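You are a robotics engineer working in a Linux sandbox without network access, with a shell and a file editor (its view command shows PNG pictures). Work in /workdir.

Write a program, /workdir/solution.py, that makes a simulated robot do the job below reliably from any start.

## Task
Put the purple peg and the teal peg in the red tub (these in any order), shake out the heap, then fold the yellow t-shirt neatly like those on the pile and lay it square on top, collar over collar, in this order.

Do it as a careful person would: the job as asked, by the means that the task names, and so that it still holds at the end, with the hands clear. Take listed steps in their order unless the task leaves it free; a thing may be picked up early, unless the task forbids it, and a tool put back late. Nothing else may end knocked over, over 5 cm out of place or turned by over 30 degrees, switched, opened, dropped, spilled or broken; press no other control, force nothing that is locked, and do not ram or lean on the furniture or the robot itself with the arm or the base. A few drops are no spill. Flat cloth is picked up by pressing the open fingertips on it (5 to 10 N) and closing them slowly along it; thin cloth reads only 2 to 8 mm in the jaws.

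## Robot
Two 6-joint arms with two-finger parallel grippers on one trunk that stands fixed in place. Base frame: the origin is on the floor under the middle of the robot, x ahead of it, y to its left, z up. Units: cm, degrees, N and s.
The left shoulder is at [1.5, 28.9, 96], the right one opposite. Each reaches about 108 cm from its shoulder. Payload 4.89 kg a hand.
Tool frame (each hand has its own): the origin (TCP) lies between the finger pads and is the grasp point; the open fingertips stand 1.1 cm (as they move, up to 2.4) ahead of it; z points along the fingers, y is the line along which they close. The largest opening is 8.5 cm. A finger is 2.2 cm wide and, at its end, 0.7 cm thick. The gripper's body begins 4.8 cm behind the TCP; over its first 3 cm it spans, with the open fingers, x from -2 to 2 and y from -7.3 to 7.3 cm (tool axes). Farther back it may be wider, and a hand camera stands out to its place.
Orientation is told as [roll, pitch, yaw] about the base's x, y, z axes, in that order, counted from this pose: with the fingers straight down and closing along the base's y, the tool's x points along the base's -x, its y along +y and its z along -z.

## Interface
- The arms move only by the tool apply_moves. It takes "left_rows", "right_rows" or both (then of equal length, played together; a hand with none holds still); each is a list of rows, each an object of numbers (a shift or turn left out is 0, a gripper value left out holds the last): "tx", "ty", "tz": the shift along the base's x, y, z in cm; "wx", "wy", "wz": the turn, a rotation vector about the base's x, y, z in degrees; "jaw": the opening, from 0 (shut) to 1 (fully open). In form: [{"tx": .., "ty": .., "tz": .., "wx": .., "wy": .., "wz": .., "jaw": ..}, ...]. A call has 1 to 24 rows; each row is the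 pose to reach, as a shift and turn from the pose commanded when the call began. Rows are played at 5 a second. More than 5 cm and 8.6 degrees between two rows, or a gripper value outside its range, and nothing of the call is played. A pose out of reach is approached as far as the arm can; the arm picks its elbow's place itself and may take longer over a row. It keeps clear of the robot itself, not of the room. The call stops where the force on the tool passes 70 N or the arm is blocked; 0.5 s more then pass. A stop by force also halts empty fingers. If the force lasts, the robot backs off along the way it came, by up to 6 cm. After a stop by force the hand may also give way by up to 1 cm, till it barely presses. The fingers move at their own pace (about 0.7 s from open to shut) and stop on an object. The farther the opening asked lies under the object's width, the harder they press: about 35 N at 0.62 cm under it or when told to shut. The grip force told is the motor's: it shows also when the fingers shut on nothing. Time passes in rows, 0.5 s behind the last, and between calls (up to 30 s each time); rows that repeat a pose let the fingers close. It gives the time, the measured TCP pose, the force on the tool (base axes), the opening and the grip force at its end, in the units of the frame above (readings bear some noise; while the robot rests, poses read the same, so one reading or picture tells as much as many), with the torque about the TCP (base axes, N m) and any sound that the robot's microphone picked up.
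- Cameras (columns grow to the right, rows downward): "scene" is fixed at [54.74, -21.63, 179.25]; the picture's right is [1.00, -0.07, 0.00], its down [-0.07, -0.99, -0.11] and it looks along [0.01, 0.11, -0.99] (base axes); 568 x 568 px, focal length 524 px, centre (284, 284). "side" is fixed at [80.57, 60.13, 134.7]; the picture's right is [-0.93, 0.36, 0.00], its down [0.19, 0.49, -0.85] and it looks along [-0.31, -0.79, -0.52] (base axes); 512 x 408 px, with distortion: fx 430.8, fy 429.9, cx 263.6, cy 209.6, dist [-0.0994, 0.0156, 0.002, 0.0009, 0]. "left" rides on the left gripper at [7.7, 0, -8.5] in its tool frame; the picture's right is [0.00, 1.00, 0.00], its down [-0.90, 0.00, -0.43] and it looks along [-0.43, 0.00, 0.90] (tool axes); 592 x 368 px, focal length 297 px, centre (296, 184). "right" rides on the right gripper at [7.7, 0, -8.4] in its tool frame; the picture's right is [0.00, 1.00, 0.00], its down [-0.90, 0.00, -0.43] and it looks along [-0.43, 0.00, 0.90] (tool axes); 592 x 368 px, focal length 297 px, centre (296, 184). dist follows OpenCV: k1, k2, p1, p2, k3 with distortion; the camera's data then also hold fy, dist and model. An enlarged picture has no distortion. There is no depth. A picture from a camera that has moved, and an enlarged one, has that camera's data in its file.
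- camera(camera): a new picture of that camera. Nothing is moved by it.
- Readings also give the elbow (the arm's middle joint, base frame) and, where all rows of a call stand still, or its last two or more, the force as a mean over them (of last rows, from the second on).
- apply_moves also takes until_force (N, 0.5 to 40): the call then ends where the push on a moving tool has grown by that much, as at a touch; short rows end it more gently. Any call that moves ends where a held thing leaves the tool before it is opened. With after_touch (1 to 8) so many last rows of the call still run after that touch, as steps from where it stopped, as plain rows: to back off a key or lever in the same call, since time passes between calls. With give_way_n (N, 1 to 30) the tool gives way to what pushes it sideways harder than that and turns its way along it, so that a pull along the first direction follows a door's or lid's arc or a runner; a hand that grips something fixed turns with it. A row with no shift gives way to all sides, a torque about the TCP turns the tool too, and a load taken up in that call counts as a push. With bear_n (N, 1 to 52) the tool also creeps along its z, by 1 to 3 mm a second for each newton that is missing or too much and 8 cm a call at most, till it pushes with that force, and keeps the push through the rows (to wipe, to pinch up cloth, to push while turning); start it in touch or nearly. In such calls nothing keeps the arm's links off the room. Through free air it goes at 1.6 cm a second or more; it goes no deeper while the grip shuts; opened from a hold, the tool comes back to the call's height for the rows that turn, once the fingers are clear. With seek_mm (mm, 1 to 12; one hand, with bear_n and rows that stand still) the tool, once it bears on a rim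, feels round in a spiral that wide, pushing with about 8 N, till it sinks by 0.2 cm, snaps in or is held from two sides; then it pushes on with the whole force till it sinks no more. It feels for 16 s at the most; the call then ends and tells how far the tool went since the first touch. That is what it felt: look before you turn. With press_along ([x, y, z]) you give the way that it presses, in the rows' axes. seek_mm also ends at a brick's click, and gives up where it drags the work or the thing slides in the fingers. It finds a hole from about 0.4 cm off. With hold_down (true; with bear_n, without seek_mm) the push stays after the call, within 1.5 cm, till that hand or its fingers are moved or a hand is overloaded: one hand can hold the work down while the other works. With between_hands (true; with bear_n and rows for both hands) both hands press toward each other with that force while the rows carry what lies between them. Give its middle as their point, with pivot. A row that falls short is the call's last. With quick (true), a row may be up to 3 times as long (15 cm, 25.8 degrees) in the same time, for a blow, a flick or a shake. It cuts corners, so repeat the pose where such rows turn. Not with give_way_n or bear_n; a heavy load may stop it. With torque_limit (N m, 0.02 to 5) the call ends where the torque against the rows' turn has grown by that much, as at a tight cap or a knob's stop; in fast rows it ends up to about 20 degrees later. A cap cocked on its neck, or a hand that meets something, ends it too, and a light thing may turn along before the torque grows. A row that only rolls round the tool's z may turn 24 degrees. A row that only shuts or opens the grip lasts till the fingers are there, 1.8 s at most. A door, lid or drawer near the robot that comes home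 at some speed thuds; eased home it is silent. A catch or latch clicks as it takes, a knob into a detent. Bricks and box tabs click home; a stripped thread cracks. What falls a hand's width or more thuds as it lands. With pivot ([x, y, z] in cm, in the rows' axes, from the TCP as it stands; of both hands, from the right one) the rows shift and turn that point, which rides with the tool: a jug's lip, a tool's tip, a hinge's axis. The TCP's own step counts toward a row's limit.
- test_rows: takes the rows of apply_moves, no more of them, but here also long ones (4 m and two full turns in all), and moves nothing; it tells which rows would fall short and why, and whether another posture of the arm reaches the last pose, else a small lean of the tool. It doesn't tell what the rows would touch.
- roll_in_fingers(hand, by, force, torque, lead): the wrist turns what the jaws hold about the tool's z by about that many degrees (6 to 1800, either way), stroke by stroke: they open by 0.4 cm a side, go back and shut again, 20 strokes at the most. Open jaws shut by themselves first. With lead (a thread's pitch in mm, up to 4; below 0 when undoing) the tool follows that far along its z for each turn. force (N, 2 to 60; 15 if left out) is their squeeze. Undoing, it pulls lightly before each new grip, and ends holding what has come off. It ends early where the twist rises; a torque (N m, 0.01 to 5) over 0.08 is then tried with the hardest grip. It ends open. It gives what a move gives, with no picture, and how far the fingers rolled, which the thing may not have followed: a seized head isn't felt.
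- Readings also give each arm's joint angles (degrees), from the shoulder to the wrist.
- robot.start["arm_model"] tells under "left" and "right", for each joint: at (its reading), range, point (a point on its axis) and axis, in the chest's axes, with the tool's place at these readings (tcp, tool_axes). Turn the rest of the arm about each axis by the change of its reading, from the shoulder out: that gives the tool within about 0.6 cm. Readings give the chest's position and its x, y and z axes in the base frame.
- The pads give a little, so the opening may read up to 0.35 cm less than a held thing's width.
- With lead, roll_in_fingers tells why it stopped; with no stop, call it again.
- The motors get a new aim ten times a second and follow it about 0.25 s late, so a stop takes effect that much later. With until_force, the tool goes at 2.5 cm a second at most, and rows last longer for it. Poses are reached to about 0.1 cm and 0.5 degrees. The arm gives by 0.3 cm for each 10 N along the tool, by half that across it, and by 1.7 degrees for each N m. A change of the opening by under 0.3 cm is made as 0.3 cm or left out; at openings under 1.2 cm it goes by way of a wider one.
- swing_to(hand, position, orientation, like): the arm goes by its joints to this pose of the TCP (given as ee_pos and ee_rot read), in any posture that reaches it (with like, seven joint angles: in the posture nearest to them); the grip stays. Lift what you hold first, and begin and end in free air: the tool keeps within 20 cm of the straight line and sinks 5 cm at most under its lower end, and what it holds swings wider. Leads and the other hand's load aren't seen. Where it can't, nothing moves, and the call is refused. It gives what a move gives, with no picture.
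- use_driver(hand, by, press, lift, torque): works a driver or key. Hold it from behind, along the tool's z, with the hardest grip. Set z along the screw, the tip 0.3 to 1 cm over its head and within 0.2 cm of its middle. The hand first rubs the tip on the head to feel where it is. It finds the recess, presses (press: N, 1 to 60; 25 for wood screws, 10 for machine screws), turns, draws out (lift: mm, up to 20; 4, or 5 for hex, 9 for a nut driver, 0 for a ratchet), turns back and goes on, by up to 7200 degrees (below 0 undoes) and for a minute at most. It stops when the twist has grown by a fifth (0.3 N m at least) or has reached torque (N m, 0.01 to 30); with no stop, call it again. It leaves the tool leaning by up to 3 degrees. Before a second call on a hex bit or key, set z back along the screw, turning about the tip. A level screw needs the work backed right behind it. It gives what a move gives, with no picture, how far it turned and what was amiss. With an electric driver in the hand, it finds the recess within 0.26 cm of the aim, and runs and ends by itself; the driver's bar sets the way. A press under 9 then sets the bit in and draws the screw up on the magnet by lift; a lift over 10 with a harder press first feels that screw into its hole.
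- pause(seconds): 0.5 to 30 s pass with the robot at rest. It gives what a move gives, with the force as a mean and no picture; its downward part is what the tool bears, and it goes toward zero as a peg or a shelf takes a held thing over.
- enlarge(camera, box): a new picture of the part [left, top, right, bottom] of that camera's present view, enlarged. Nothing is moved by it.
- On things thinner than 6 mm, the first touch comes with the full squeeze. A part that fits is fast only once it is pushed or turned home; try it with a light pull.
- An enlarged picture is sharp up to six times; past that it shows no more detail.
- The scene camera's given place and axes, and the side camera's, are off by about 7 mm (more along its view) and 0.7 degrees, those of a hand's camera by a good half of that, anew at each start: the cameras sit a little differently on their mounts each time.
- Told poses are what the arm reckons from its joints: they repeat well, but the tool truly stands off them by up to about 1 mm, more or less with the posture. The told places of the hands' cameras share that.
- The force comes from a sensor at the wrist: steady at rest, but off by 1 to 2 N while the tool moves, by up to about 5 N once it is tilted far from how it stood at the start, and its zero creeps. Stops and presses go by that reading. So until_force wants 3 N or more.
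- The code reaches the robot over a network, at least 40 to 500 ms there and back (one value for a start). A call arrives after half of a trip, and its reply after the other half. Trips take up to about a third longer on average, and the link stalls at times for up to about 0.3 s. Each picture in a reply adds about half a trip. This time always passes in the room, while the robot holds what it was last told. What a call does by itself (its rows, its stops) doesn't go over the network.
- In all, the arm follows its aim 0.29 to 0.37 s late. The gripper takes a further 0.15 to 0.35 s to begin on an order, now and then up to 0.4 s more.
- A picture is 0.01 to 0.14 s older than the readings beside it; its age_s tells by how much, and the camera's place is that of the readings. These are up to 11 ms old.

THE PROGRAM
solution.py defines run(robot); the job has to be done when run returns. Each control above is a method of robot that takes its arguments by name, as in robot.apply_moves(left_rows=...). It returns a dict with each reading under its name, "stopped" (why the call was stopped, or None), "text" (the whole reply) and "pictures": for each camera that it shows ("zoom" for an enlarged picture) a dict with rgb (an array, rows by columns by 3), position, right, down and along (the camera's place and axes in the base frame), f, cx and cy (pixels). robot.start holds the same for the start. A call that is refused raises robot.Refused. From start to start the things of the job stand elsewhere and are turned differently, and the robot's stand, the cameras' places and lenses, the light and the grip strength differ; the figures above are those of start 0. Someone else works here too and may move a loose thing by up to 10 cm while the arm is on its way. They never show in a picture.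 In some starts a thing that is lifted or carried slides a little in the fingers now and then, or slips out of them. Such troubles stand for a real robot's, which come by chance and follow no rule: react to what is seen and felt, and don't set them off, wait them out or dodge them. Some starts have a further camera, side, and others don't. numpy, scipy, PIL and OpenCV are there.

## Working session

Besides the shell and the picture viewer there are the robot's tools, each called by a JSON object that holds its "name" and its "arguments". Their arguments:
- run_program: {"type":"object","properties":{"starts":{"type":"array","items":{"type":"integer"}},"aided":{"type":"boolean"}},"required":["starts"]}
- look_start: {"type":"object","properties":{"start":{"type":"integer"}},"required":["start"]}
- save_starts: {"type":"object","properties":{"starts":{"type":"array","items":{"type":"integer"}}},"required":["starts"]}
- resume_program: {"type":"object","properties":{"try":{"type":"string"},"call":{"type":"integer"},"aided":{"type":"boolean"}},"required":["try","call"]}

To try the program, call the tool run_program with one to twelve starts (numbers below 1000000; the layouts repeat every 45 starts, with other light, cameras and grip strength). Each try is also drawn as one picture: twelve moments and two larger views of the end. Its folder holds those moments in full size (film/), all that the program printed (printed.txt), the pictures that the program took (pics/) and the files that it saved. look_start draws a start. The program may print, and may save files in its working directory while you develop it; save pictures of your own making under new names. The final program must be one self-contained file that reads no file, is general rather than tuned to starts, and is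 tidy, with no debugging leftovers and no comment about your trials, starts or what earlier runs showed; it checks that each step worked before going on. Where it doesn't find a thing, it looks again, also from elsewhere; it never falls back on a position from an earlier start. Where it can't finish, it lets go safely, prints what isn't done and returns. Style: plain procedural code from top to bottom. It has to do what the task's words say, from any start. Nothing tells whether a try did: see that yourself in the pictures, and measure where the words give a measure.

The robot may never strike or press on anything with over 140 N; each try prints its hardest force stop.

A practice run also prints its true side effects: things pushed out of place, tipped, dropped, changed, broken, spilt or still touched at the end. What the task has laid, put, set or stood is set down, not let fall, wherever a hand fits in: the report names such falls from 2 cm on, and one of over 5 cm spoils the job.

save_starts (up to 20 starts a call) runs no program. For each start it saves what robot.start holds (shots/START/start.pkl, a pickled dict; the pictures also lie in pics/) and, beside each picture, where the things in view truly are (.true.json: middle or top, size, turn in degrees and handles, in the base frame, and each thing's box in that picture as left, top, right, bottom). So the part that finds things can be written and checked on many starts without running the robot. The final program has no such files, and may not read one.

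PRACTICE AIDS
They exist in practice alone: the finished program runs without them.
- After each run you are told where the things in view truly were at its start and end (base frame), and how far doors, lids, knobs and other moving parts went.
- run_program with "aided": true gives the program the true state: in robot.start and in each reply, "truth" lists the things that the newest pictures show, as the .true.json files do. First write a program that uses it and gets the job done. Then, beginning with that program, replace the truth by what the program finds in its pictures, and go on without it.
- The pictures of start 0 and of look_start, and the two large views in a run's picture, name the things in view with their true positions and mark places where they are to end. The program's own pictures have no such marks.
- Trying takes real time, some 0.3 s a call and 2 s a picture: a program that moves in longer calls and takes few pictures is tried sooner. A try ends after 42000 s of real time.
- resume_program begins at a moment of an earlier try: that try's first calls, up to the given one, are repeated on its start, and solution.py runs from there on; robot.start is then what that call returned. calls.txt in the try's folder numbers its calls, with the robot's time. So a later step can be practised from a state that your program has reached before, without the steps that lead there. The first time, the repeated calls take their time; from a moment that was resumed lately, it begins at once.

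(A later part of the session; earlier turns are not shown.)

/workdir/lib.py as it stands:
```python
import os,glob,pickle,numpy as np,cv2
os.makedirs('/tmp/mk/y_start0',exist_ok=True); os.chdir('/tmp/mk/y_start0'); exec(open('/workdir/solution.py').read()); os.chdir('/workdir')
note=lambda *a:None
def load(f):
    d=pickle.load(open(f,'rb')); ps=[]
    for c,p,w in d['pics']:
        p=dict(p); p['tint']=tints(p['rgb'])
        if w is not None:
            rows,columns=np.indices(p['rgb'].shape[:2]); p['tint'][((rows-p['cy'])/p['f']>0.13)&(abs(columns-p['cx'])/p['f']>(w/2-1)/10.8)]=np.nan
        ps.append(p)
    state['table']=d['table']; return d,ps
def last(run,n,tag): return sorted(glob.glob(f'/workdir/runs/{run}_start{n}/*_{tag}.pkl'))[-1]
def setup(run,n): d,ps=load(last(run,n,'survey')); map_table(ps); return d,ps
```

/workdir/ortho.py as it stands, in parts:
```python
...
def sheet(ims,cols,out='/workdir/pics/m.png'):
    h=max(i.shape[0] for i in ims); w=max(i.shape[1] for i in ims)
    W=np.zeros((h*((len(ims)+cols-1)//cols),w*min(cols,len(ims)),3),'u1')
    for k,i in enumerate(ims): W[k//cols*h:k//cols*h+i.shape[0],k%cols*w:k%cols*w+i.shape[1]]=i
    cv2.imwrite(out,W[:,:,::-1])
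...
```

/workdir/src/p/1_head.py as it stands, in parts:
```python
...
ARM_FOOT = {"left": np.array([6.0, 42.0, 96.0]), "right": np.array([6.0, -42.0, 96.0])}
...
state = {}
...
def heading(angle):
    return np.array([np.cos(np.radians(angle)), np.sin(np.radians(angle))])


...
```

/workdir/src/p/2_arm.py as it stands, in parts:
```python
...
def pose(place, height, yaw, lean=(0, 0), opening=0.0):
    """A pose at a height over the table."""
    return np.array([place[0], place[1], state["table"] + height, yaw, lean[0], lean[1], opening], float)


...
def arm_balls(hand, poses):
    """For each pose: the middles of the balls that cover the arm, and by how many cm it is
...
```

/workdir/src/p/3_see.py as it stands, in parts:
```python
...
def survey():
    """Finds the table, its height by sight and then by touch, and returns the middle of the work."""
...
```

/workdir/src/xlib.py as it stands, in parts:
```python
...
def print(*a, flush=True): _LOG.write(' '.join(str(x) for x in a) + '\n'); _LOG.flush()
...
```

View /workdir/pics/m.png

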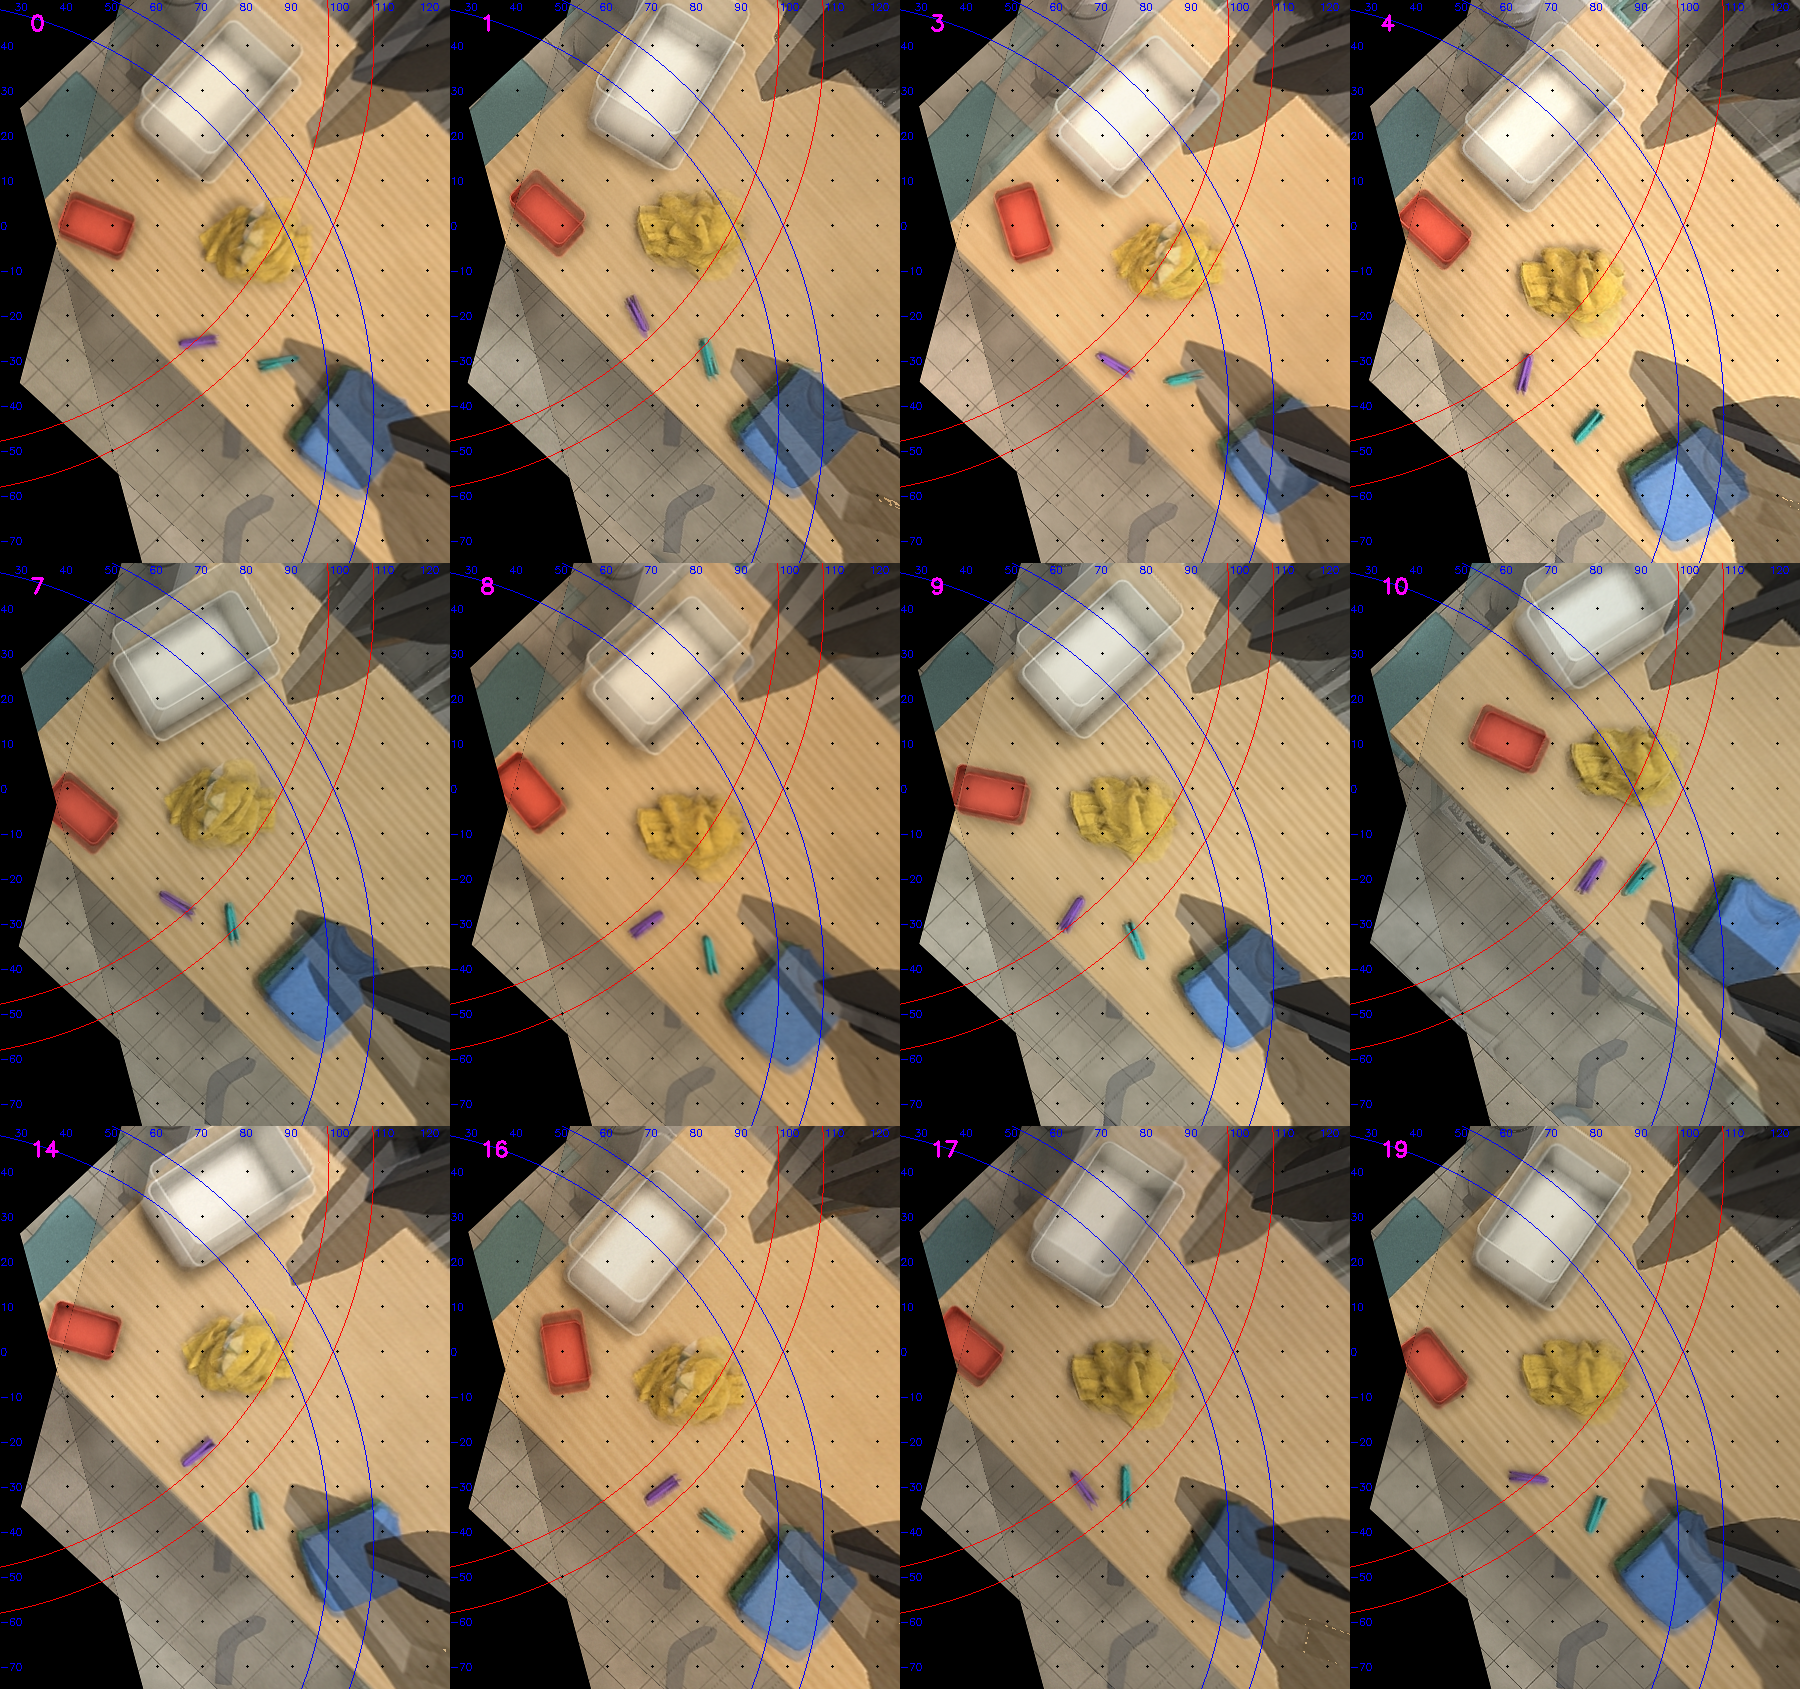

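```bash
cd /workdir; python3 - <<'E'
import pickle,glob,cv2,numpy as np
from ortho import sheet
ims=[]
for run,n in (('008',7),('008',8),('011',59)):
    for tag,k in (('bundle',-1),('laid',0),('laid',1)):
        d=pickle.load(open(sorted(glob.glob(f'runs/{run}_start{n}/*_{tag}.pkl'))[-1],'rb'))
        c,p,w=d['pics'][k]
        q=np.array(d['truth']['yellow t-shirt']['centre'])-p['position']; u=p['cx']+p['f']*(q@p['right'])/(q@p['along']); v=p['cy']+p['f']*(q@p['down'])/(q@p['along'])
        h=int(p['f']*19/(q@p['along']))
        im=cv2.getRectSubPix(p['rgb'],(2*h,int(1.6*h)),(float(u),float(v))); im=cv2.resize(im,(500,400),interpolation=cv2.INTER_CUBIC); cv2.putText(im,f'{n} {tag}',(3,12),0,.42,(255,0,255)); ims.append(im)
sheet(ims,3)
E
```

```text
(no output)
```

View /workdir/pics/m.png

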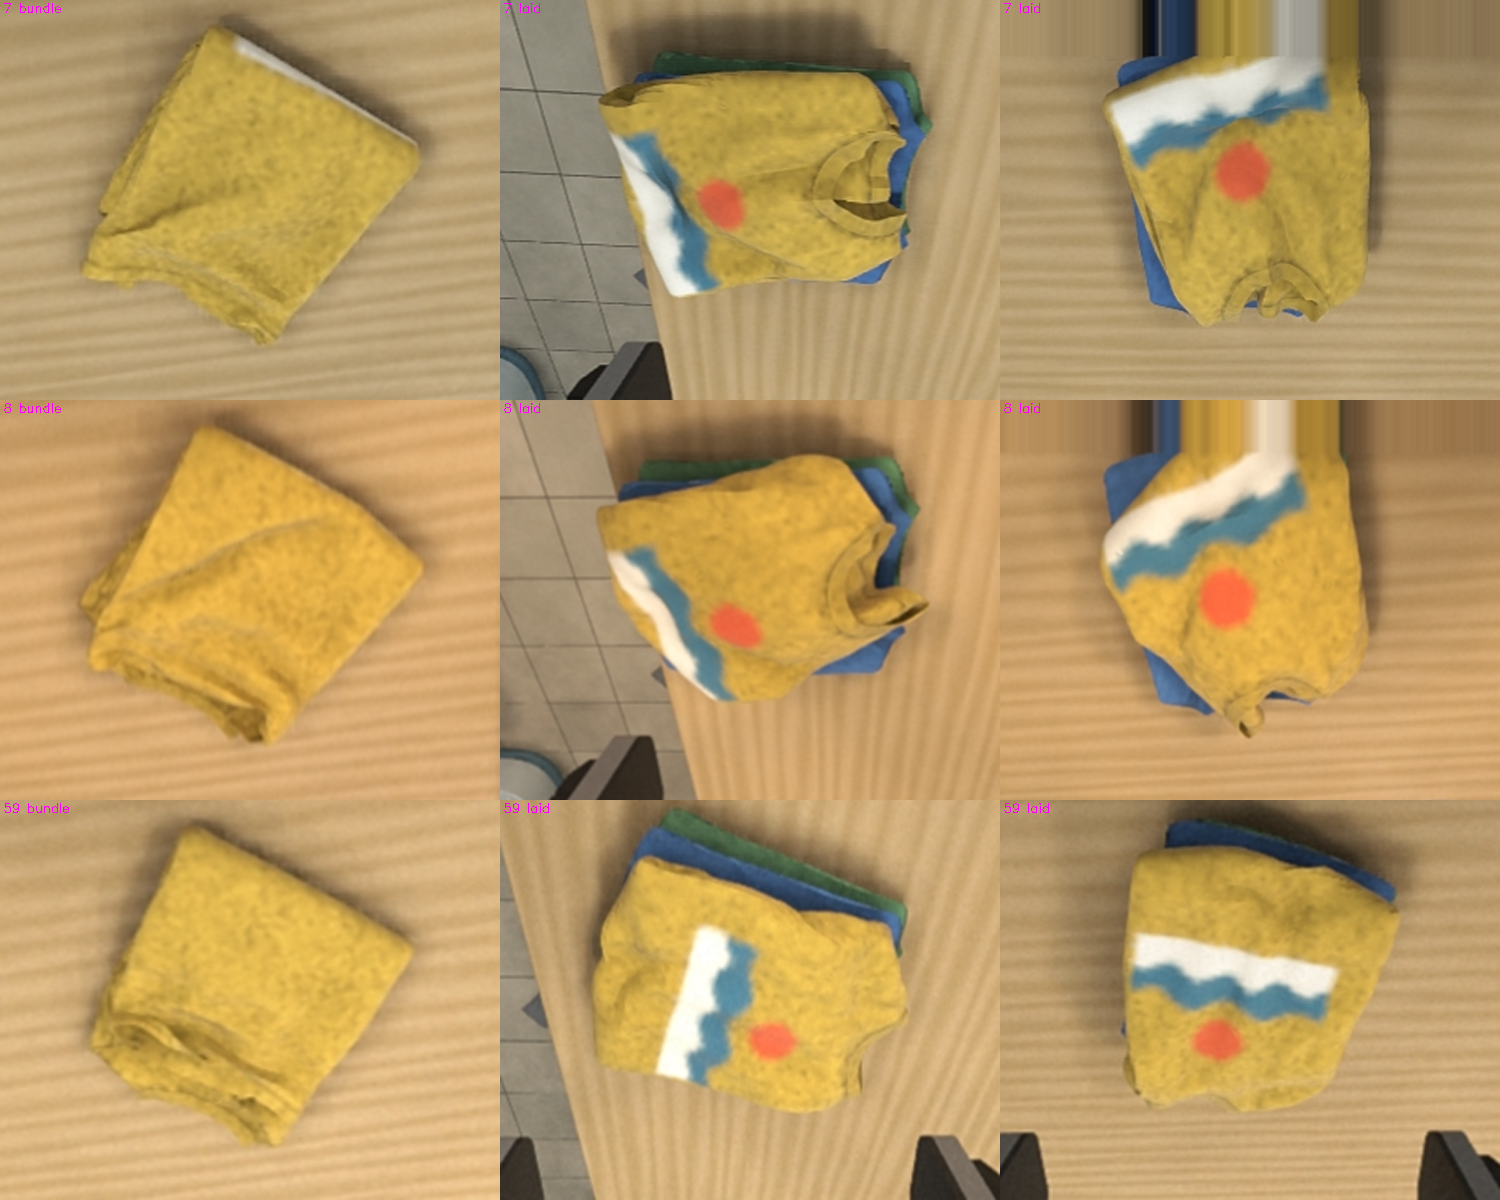

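```bash
cd /workdir; cat > /tmp/lay.py <<'E'
import json,glob,numpy as np,pickle
L={}
for n in range(20):
    T={}
    for f in glob.glob(f'/workdir/shots/{n}/**/*.true.json',recursive=True):
        j=json.load(open(f)); j=j if isinstance(j,list) else j.get('things',j)
        for t in j: T[t['name']]=t
    L[n]=T
    b=T.get('folded blue t-shirt'); k=T.get('small washing basket'); t=T.get('red tub')
    if not b: print(n,'no pile'); continue
    P=np.array(b['centre'][:2]); a=(b['yaw']+90+90)%180-90; u=np.array([np.cos(np.radians(a)),np.sin(np.radians(a))]); v=np.array([-u[1],u[0]])
    r=lambda q:round(float(np.linalg.norm(q-[6,-42])),1)
    print(n,'pile',P,a,'r centre',r(P),'NR',r(P-9*u-7*v),'foldmid',r(P-9*u),'Rmid',r(P-7*v),'FL',r(P+9*u+7*v),'FR',r(P+9*u-7*v),'| basket',k and (k['centre'][:2],k['yaw']),'tub',t and ((t.get('top') or t['centre'])[:2],t['yaw']))
pickle.dump(L,open('/tmp/layouts.pkl','wb'))
E
python3 /tmp/lay.py; cat > /tmp/reach.py <<'E'
import sys; sys.path.insert(0,'/workdir')
from lib import *
state.update(table=74.,obstacles=[])
for h in (0.5,6,12,27):
    out=[]
    for lean in (0,15,30,45,55,65,75):
        best=0
        for d in (-20,-10,0,10,20):
          rs=np.arange(80,115,.25); poses=np.array([pose(ARM_FOOT['right'][:2]+[r,0],h,0,lean*heading(d)) for r in rs])
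          s=arm_balls('right',poses)[1]; best=max(best,rs[s<=0].max())
        out.append(best)
    print(h,out)
E
python3 /tmp/reach.py; cat mock.py | head -80
```

```text
0 no pile
1 no pile
2 no pile
3 no pile
4 no pile
5 no pile
6 no pile
7 no pile
8 no pile
9 no pile
10 no pile
11 no pile
12 no pile
13 no pile
14 no pile
15 no pile
16 no pile
17 pile [ 97.6 -45.6] 57.0 r centre 91.7 NR 93.8 foldmid 87.4 Rmid 97.8 FL 91.0 FR 102.4 | basket ([67.7, 27.4], -123.0) tub ([39.8, 1.1], -39.0)
18 no pile
19 pile [ 96.4 -47.1] 43.0 r centre 90.5 NR 90.1 foldmid 84.6 Rmid 95.7 FL 92.4 FR 101.8 | basket None tub ([43.2, -3.8], -52.0)
0.5 [np.float64(91.0), np.float64(97.75), np.float64(103.25), np.float64(106.75), np.float64(107.5), np.float64(107.5), np.float64(106.0)]
6 [np.float64(90.5), np.float64(97.5), np.float64(103.25), np.float64(107.0), np.float64(108.5), np.float64(108.5), np.float64(107.5)]
12 [np.float64(89.5), np.float64(96.75), np.float64(102.75), np.float64(107.25), np.float64(108.75), np.float64(109.25), np.float64(108.75)]
27 [np.float64(84.75), np.float64(92.75), np.float64(100.0), np.float64(105.5), np.float64(108.0), np.float64(109.5), np.float64(109.75)]
import pickle,sys,os,json,numpy as np,cv2,time
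from scipy.spatial.transform import Rotation as Rot
src=open('/workdir/solution.py').read()
D=np.diag([-1.,1,-1]); HN=('left','right')
def hd(a): return np.array([np.cos(np.radians(a)),np.sin(np.radians(a))])
def lf(v): return np.array([-v[1],v[0]])
def rect(c,yaw,a,b): e=hd(yaw);f=lf(e); return np.array([c+e*a/2*i+f*b/2*j for i,j in((1,1),(-1,1),(-1,-1),(1,-1))])
def layout(no):
    tr={}
    for c in ('scene','left','right','side'):
        for t in json.load(open(f'/workdir/shots/{no}/pics/000_{c}.true.json'))['things']: tr[t['name']]=t
    return tr
class Refused(Exception): pass
class R:
    Refused=Refused
    def __init__(s,no,g):
        s.g=g; s.start=pickle.load(open(f'/workdir/shots/{no}/start.pkl','rb')); tr=layout(no); s.no=no
        s.H=H=np.array(tr['yellow t-shirt']['centre'][:2]); get=lambda k,d:(np.array(tr[k]['centre'][:2]),tr[k]['yaw']) if k in tr else d
        s.o={'tub':get('red tub',0),'purple':get('purple peg',0),'teal':get('teal peg',0),'basket':get('small washing basket',(H+[-8,32],-135)),'pile':get('folded blue t-shirt',(H+[22.5,-38.5],-42))}
        s.p={h:(np.array(s.start[h+'_ee_pos']),Rot.from_euler('xyz',s.start[h+'_ee_rot'],degrees=True).as_matrix()@D) for h in HN}
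        s.w={h:8.5 for h in HN}; s.held={h:None for h in HN}; s.t=0; s.stage=0; s.sg=1 if tr['yellow t-shirt']['neck'][0]>H[0] else -1; s.worst=0
        s.shirt=[(H+s.sg*np.array([[11.5,-5],[10.5,3.5],[4,4],[0,9],[-8,4],[-12,2],[-9,-3],[-3,-7]]),0,0.6,(205,175,70)),(rect(H,0,9,8),0,9,(205,175,70))]
    def rep(s,stopped=None):
        r={'clock':round(s.t,1),'text':'','stopped':stopped,'pictures':{}}
        for h in HN:
            r[h+'_ee_pos']=s.p[h][0].tolist(); r[h+'_ee_rot']=Rot.from_matrix(s.p[h][1]@D).as_euler('xyz',degrees=True).tolist(); r[h+'_width']=s.w[h]; r[h+'_contact_force']=[0,0,0]; r[h+'_finger_force']=0
        return r
    def tip(s,h): return s.p[h][0]+2.4*s.p[h][1][:,2]
    def released(s):
        Y=(205,175,70); a,b=s.tip('left')[:2],s.tip('right')[:2]; m=(a+b)/2; l=(a-b)/np.linalg.norm(a-b); ax=-lf(l); s.stage+=1
        P=lambda pts,o,ax:np.array([o+p*ax+q*lf(ax) for p,q in pts])
        if s.stage==1:
            s.shirt=[(P([(-1,20),(4,19),(23,14.5),(23,-14.5),(4,-19),(-1,-20)],m,ax),0,.6,Y)]
            s.shirt+=[(P([(1,2),(4,2),(4,-2),(1,-2)],m,ax),.6,.6,(225,85,55))] if s.sg>0 else [(P([(1,8),(4,8),(4,-8),(1,-8)],m,ax),.6,.6,(225,220,210))]
        else:
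            if s.stage==2: s.fr=(m-2.7*ax,ax)
            half=lambda f:[(0,9.5),(40,9.5),(41,6),(39,0)] if f else [(0,15.5),(25,15.5),(23,18.5),(31,22.5),(38.5,15.5),(41,6),(39,0)]
            if s.stage<6: s.shirt=[(P(half(s.stage>3)+[(p,-q) for p,q in half(s.stage>4)[::-1]],*s.fr),0,.6,Y)]
            if s.stage==6: s.shirt=[(P([(18,9.5),(41,9.5),(41,-9.5),(18,-9.5)],*s.fr),0,2,Y)]
            if s.stage>=7:
                v=s.p['right'][1][:2,1]; v=v/np.linalg.norm(v); v=v*np.sign(v@[1,1]); o=b-3*v
                s.shirt=[(P([(0,9.5),(23,9.5),(23,-9.5),(0,-9.5)],o,v),4.2,6.3,Y),(P([(20,5),(17.5,0),(20,-5),(18.3,0)],o,v),6.3,6.3,(150,125,50))]
    def apply_moves(s,until_force=None,quick=False,**k):
        n=None; base=dict(s.p); stopped=None; k={h:k[h+'_rows'] for h in HN if h+'_rows' in k}; ns={len(v) for v in k.values()}
        assert len(ns)==1 and 1<=min(ns)<=24,ns
        for i in range(min(ns)):
            rel=False; s.t+=.2
            for h,rows in k.items():
                w=rows[i]; p=base[h][0]+[w['tx'],w['ty'],w['tz']]; Rr=Rot.from_rotvec(np.radians([w['wx'],w['wy'],w['wz']])).as_matrix()@base[h][1]
                q=3 if quick else 1
                assert np.linalg.norm(p-s.p[h][0])<=5*q and np.degrees(Rot.from_matrix(Rr@s.p[h][1].T).magnitude())<=8.6*q,'step'
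                s.p[h]=(p,Rr); t=s.tip(h)
                fl=78.2 if np.linalg.norm(t[:2]-s.o['pile'][0])<9 else 74
                if until_force and t[2]<fl: s.p[h]=(p+[0,0,fl-t[2]],Rr); stopped='touch'
                if s.held[h] in s.o: s.o[s.held[h]]=(t[:2],np.degrees(np.arctan2(-Rr[1,0],-Rr[0,0])))
                if 'jaw' in w:
                    assert 0<=w['jaw']<=1; j=w['jaw']*8.5
                    if j<1.4 and not s.held[h] and t[2]<78:
                        for c in ('purple','teal'):
                            if np.linalg.norm(t[:2]-s.o[c][0])<1.5: s.held[h]=c
                        if j<.1 and not s.held[h] and np.linalg.norm(s.o['tub'][0]-s.o['teal'][0])<6 and t[2]<76: s.held[h]='cloth'
                    if j>2 and s.held[h]: rel|=s.held[h]=='cloth'; s.held[h]=None
                    s.w[h]=j if not s.held[h] else .4 if s.held[h]=='cloth' else 1.64
            if until_force==3 and np.linalg.norm(s.tip('left')-s.tip('right'))>(28 if s.stage==1 else 41): stopped='taut'
            if rel: s.released()
            s.check()
            if stopped: break
        s.t+=.7
        return s.rep(stopped)
    def check(s):
        g=s.g; st=g['state']
        if 'table' not in st: return
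        old=st['reply']; st['reply']=s.rep(); sh=[g['arm_balls'](h,g['measured_pose'](h,st[h][3])[None]) for h in HN]; o=g['overlap'](sh[0][0],sh[1][0])[0]
        if max(o,sh[0][1][0],sh[1][1][0])>0.9: s.bad.append((round(s.t,1),[f for f in (sys._getframe(i).f_code.co_name for i in (3,4,5)) if f not in('play','move')][0],s.stage,round(o,1),round(sh[0][1][0],1),round(sh[1][1][0],1)))
        st['reply']=old
    def camera(s,camera):
        p=dict(s.start['pictures'][camera])
        if camera in HN:
            t,Rr=s.p[camera]; p.update(position=t+Rr@[7.7,0,-8.5],right=Rr@[0,1,0],down=Rr@[-.903,0,-.43],along=Rr@[-.43,0,.903])
            im=np.full((368,592,3),(120,117,110),'u1')
```

```bash
cd /workdir; sed -n 80,140p mock.py; cat mockall.sh; python3 - <<'E'
import pickle,glob,numpy as np
L=pickle.load(open('/tmp/layouts.pkl','rb'))
for n in range(20):
    T=L[n]
    for f in glob.glob(f'/workdir/runs/0*_start{n}/*survey.pkl')+glob.glob(f'/workdir/runs/0*_start{n+45}/*survey.pkl'):
        d=pickle.load(open(f,'rb')); T={**(d['truth'] or {}),**T}
    L[n]=T; H=np.array(T['yellow t-shirt']['centre'][:2]); b=T.get('folded blue t-shirt'); k=T.get('small washing basket'); t=T.get('red tub')
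    if b: P=np.array(b['centre'][:2]); a=(b['yaw']+180)%180-90
    else: P=H+[22.5,-38.5]; a=48.
    u=np.array([np.cos(np.radians(a)),np.sin(np.radians(a))]); v=np.array([-u[1],u[0]]); r=lambda q:round(float(np.linalg.norm(q-[6,-42])))
    print(n,'heap',H,'pile',P,a,'' if b else '(guess)','r',r(P),'NR',r(P-9*u-7*v),'fold',r(P-9*u),'Rmid',r(P-7*v),'FL',r(P+9*u+7*v),'FR',r(P+9*u-7*v),'|',k and (k['centre'][:2],k['yaw']),t and ((t.get('top') or t['centre'])[:2],t['yaw']))
pickle.dump(L,open('/workdir/layouts.pkl','wb'))
E
```

```text
            im=np.full((368,592,3),(120,117,110),'u1')
            def draw(poly,z0,z1,col):
                poly=np.vstack([np.linspace(a,b,40) for a,b in zip(poly,np.roll(poly,-1,0))]); out=[]
                for z in np.linspace(z0,z1,max(1,int((z1-z0)*2))):
                    d=np.c_[poly,np.full(len(poly),74+z)]-p['position']; w=d@p['along']; ok=w>2
                    if ok.sum()>2: cv2.fillPoly(im,[np.rint(np.c_[p['cx']+p['f']*(d@p['right'])/w,p['cy']+p['f']*(d@p['down'])/w][ok]*8).astype('i4')],col,cv2.LINE_AA,3)
            c=s.H+[-49,7]; u=hd(-45);v=hd(45)
            draw(np.array([c,c+u*160,c+u*160+v*72,c+v*72]),0,0,(200,170,125))
            draw(rect(*s.o['basket'],28,19),0,8.5,(225,222,210)); draw(rect(*s.o['tub'],15,9),0,3,(175,65,50))
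            draw(rect(*s.o['pile'],18.9,22.9),0,2.1,(50,85,55)); draw(rect(*s.o['pile'],18.9,22.9),2.1,4.2,(85,130,190))
            c,y=s.o['pile']; draw(np.array([c+a*hd(y+90)+b*hd(y) for a,b in [(9,5),(6,0),(9,-5),(6.8,0)]]),4.2,4.2,(60,95,150))
            for k,col in (('purple',(140,85,185)),('teal',(55,165,150))):
                if k not in s.held.values(): draw(rect(*s.o[k],8.4,1.8),0,1.6,col)
            if 'cloth' not in s.held.values():
                for l in s.shirt: draw(*l)
            p['rgb']=im
        r=s.rep(); r['pictures']={camera:p}; s.t+=.3; return r
    def pause(s,seconds): s.t+=seconds; return s.rep()
if __name__=='__main__':
  for no in map(int,sys.argv[1:]):
    d=f'/tmp/mk/x_start{no}'; os.makedirs(d,exist_ok=True); os.chdir(d); os.system('rm -f *'); g={}; exec(compile(src,'solution.py','exec'),g)
    r=R(no%45,g); r.bad=[]; t0=time.process_time(); g['run'](r)
    bad={}
    for b in [b for b in r.bad if 'peg' not in b[1]]: k=b[1:3]; bad[k]=np.maximum(bad.get(k,0),b[3:]).round(1)
    print('start',no,'sim',round(r.t),'cpu',round(time.process_time()-t0,1),'stage',r.stage,{k:v.tolist() for k,v in bad.items()})
cd /workdir; (python3 mock.py 0 1 2 3 4 5 6 7 8 9 > /tmp/a.txt 2>&1 & python3 mock.py 10 11 12 13 14 15 16 17 18 19 > /tmp/b.txt 2>&1; wait); cat /tmp/a.txt /tmp/b.txt | cut -c1-330
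0 heap [80.9 -4.1] pile [103.4 -42.6] 48.0 (guess) r 97 NR 97 fold 92 Rmid 103 FL 99 FR 109 | ([70.2, 26.7], -132.0) ([46.1, 0.0], -22.0)
1 heap [78.2 -2.3] pile [100.7 -40.8] 48.0 (guess) r 95 NR 94 fold 89 Rmid 100 FL 96 FR 106 | ([70.2, 28.9], -121.0) ([46.7, 1.6], -43.0)
2 heap [81.8  1.2] pile [104.3 -37.3] 48.0 (guess) r 98 NR 98 fold 92 Rmid 104 FL 100 FR 110 | ([74.2, 32.7], -119.0) ([50.4, 10.1], -13.0)
3 heap [84.4 -7.6] pile [106.9 -46.1] 48.0 (guess) r 101 NR 101 fold 95 Rmid 106 FL 102 FR 112 | ([73.9, 23.7], -135.0) ([52.5, 0.8], -73.0)
4 heap [ 74.7 -12.9] pile [ 97.2 -51.4] 48.0 (guess) r 92 NR 93 fold 87 Rmid 97 FL 92 FR 103 | ([65.1, 21.1], -134.0) ([43.8, -0.8], -42.0)
5 heap [81.8 -5.8] pile [104.3 -44.3] 48.0 (guess) r 98 NR 98 fold 93 Rmid 104 FL 100 FR 110 | ([73.1, 24.4], -114.0) ([51.1, -1.4], -47.0)
6 heap [80.9 -4.1] pile [103.4 -42.6] 48.0 (guess) r 97 NR 97 fold 92 Rmid 103 FL 99 FR 109 | ([75.1, 30.9], -132.0) ([49.7, 1.8], -24.0)
7 heap [73.8 -4.1] pile [ 96.3 -42.6] 48.0 (guess) r 90 NR 90 fold 85 Rmid 96 FL 92 FR 102 | ([65.8, 26.3], -150.0) ([43.5, -5.2], -40.0)
8 heap [78.2 -9.4] pile [100.7 -47.9] 48.0 (guess) r 95 NR 95 fold 90 Rmid 100 FL 96 FR 106 | ([70.2, 24.9], -137.0) ([42.4, -1.0], -50.0)
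9 heap [74.7 -5.8] pile [ 97.2 -44.3] 48.0 (guess) r 91 NR 91 fold 86 Rmid 97 FL 92 FR 102 | ([66.4, 27.8], -137.0) ([45.4, -1.8], -11.0)
10 heap [85.3  4.8] pile [107.8 -33.7] 48.0 (guess) r 102 NR 101 fold 96 Rmid 107 FL 104 FR 113 | ([77.0, 36.1], -147.0) ([59.4, 10.1], -24.0)
11 heap [85.3  4.8] pile [107.8 -33.7] 48.0 (guess) r 102 NR 101 fold 96 Rmid 107 FL 104 FR 113 | ([79.6, 37.5], -146.0) ([51.4, 14.1], -51.0)
12 heap [81.8 -5.8] pile [104.3 -44.3] 48.0 (guess) r 98 NR 98 fold 93 Rmid 104 FL 100 FR 110 | ([74.1, 24.9], -134.0) ([48.4, 0.8], -45.0)
13 heap [78.2 -2.3] pile [100.7 -40.8] 48.0 (guess) r 95 NR 94 fold 89 Rmid 100 FL 96 FR 106 | ([68.9, 33.2], -134.0) ([50.7, 3.7], -37.0)
14 heap [77.3 -0.5] pile [ 99.8 -39. ] 48.0 (guess) r 94 NR 93 fold 88 Rmid 99 FL 96 FR 105 | ([72.7, 33.4], -148.0) ([43.7, 4.9], -16.0)
15 heap [ 74.7 -12.9] pile [ 97.2 -51.4] 48.0 (guess) r 92 NR 93 fold 87 Rmid 97 FL 92 FR 103 | ([63.4, 20.3], -136.0) ([45.9, -9.1], -37.0)
16 heap [77.3 -7.6] pile [ 99.8 -46.1] 48.0 (guess) r 94 NR 94 fold 88 Rmid 99 FL 95 FR 105 | ([65.8, 21.2], -130.0) ([50.5, -0.7], -81.0)
17 heap [74.7 -5.8] pile [ 97.6 -45.6] 57.0  r 92 NR 94 fold 87 Rmid 98 FL 91 FR 102 | ([67.7, 27.4], -123.0) ([39.8, 1.1], -39.0)
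18 heap [78.2 -2.3] pile [100.7 -40.8] 48.0 (guess) r 95 NR 94 fold 89 Rmid 100 FL 96 FR 106 | ([70.1, 28.2], -117.0) ([43.6, 8.6], -41.0)
19 heap [74.7 -5.8] pile [ 96.4 -47.1] 43.0  r 91 NR 90 fold 85 Rmid 96 FL 92 FR 102 | None ([43.2, -3.8], -52.0)
```

```bash
cd /workdir; python3 - <<'E'
import pickle,glob,numpy as np
L=pickle.load(open('/workdir/layouts.pkl','rb'))
for n in range(20):
    T=L[n]
    for f in glob.glob(f'/workdir/runs/0*_start{n}/*_pile.pkl')+glob.glob(f'/workdir/runs/0*_start{n+45}/*_pile.pkl'):
        d=pickle.load(open(f,'rb')); T={**(d['truth'] or {}),**T}
    L[n]=T; H=np.array(T['yellow t-shirt']['centre'][:2]); b=T.get('folded blue t-shirt')
    if not b: continue
    P=np.array(b['centre'][:2]); a=(b['yaw']+180)%180-90
    u=np.array([np.cos(np.radians(a)),np.sin(np.radians(a))]); v=np.array([-u[1],u[0]]); r=lambda q:round(float(np.linalg.norm(q-[6,-42])))
    print(n,'heap',H,'pile',P,a,(P-H).round(1),'r',r(P),'NR',r(P-9*u-7*v),'fold',r(P-9*u),'Rmid',r(P-7*v),'FL',r(P+9*u+7*v),'FR',r(P+9*u-7*v))
pickle.dump(L,open('/workdir/layouts.pkl','wb'))
E
```

```text
0 heap [80.9 -4.1] pile [101.1 -43.8] 53.0 [ 20.2 -39.7] r 95 NR 96 fold 90 Rmid 101 FL 95 FR 106
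1 heap [78.2 -2.3] pile [100.  -44.5] 44.0 [ 21.8 -42.2] r 94 NR 93 fold 88 Rmid 99 FL 96 FR 105
3 heap [84.4 -7.6] pile [108.3 -49.7] 36.0 [ 23.9 -42.1] r 103 NR 101 fold 96 Rmid 107 FL 106 FR 114
4 heap [ 74.7 -12.9] pile [ 99.  -55.6] 33.0 [ 24.3 -42.7] r 94 NR 93 fold 87 Rmid 99 FL 97 FR 105
6 heap [80.9 -4.1] pile [101.4 -43.1] 44.0 [ 20.5 -39. ] r 95 NR 95 fold 89 Rmid 100 FL 98 FR 107
7 heap [73.8 -4.1] pile [ 95.4 -41.7] 44.0 [ 21.6 -37.6] r 89 NR 88 fold 83 Rmid 94 FL 92 FR 101
8 heap [78.2 -9.4] pile [ 98.6 -46.5] 47.0 [ 20.4 -37.1] r 93 NR 93 fold 87 Rmid 98 FL 94 FR 104
9 heap [74.7 -5.8] pile [ 99.5 -42.5] 38.0 [ 24.8 -36.7] r 94 NR 91 fold 87 Rmid 98 FL 97 FR 105
10 heap [85.3  4.8] pile [110.  -31.4] 57.0 [ 24.7 -36.2] r 105 NR 105 fold 99 Rmid 110 FL 105 FR 116
11 heap [85.3  4.8] pile [109.9 -31.9] 36.0 [ 24.6 -36.7] r 104 NR 101 fold 97 Rmid 108 FL 109 FR 116
14 heap [77.3 -0.5] pile [102.7 -44.1] 23.0 [ 25.4 -43.6] r 97 NR 92 fold 89 Rmid 100 FL 103 FR 108
16 heap [77.3 -7.6] pile [ 99.  -51.8] 52.0 [ 21.7 -44.2] r 94 NR 95 fold 89 Rmid 100 FL 93 FR 104
17 heap [74.7 -5.8] pile [ 97.6 -45.6] 57.0 [ 22.9 -39.8] r 92 NR 94 fold 87 Rmid 98 FL 91 FR 102
19 heap [74.7 -5.8] pile [ 96.4 -47.1] 43.0 [ 21.7 -41.3] r 91 NR 90 fold 85 Rmid 96 FL 92 FR 102
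```

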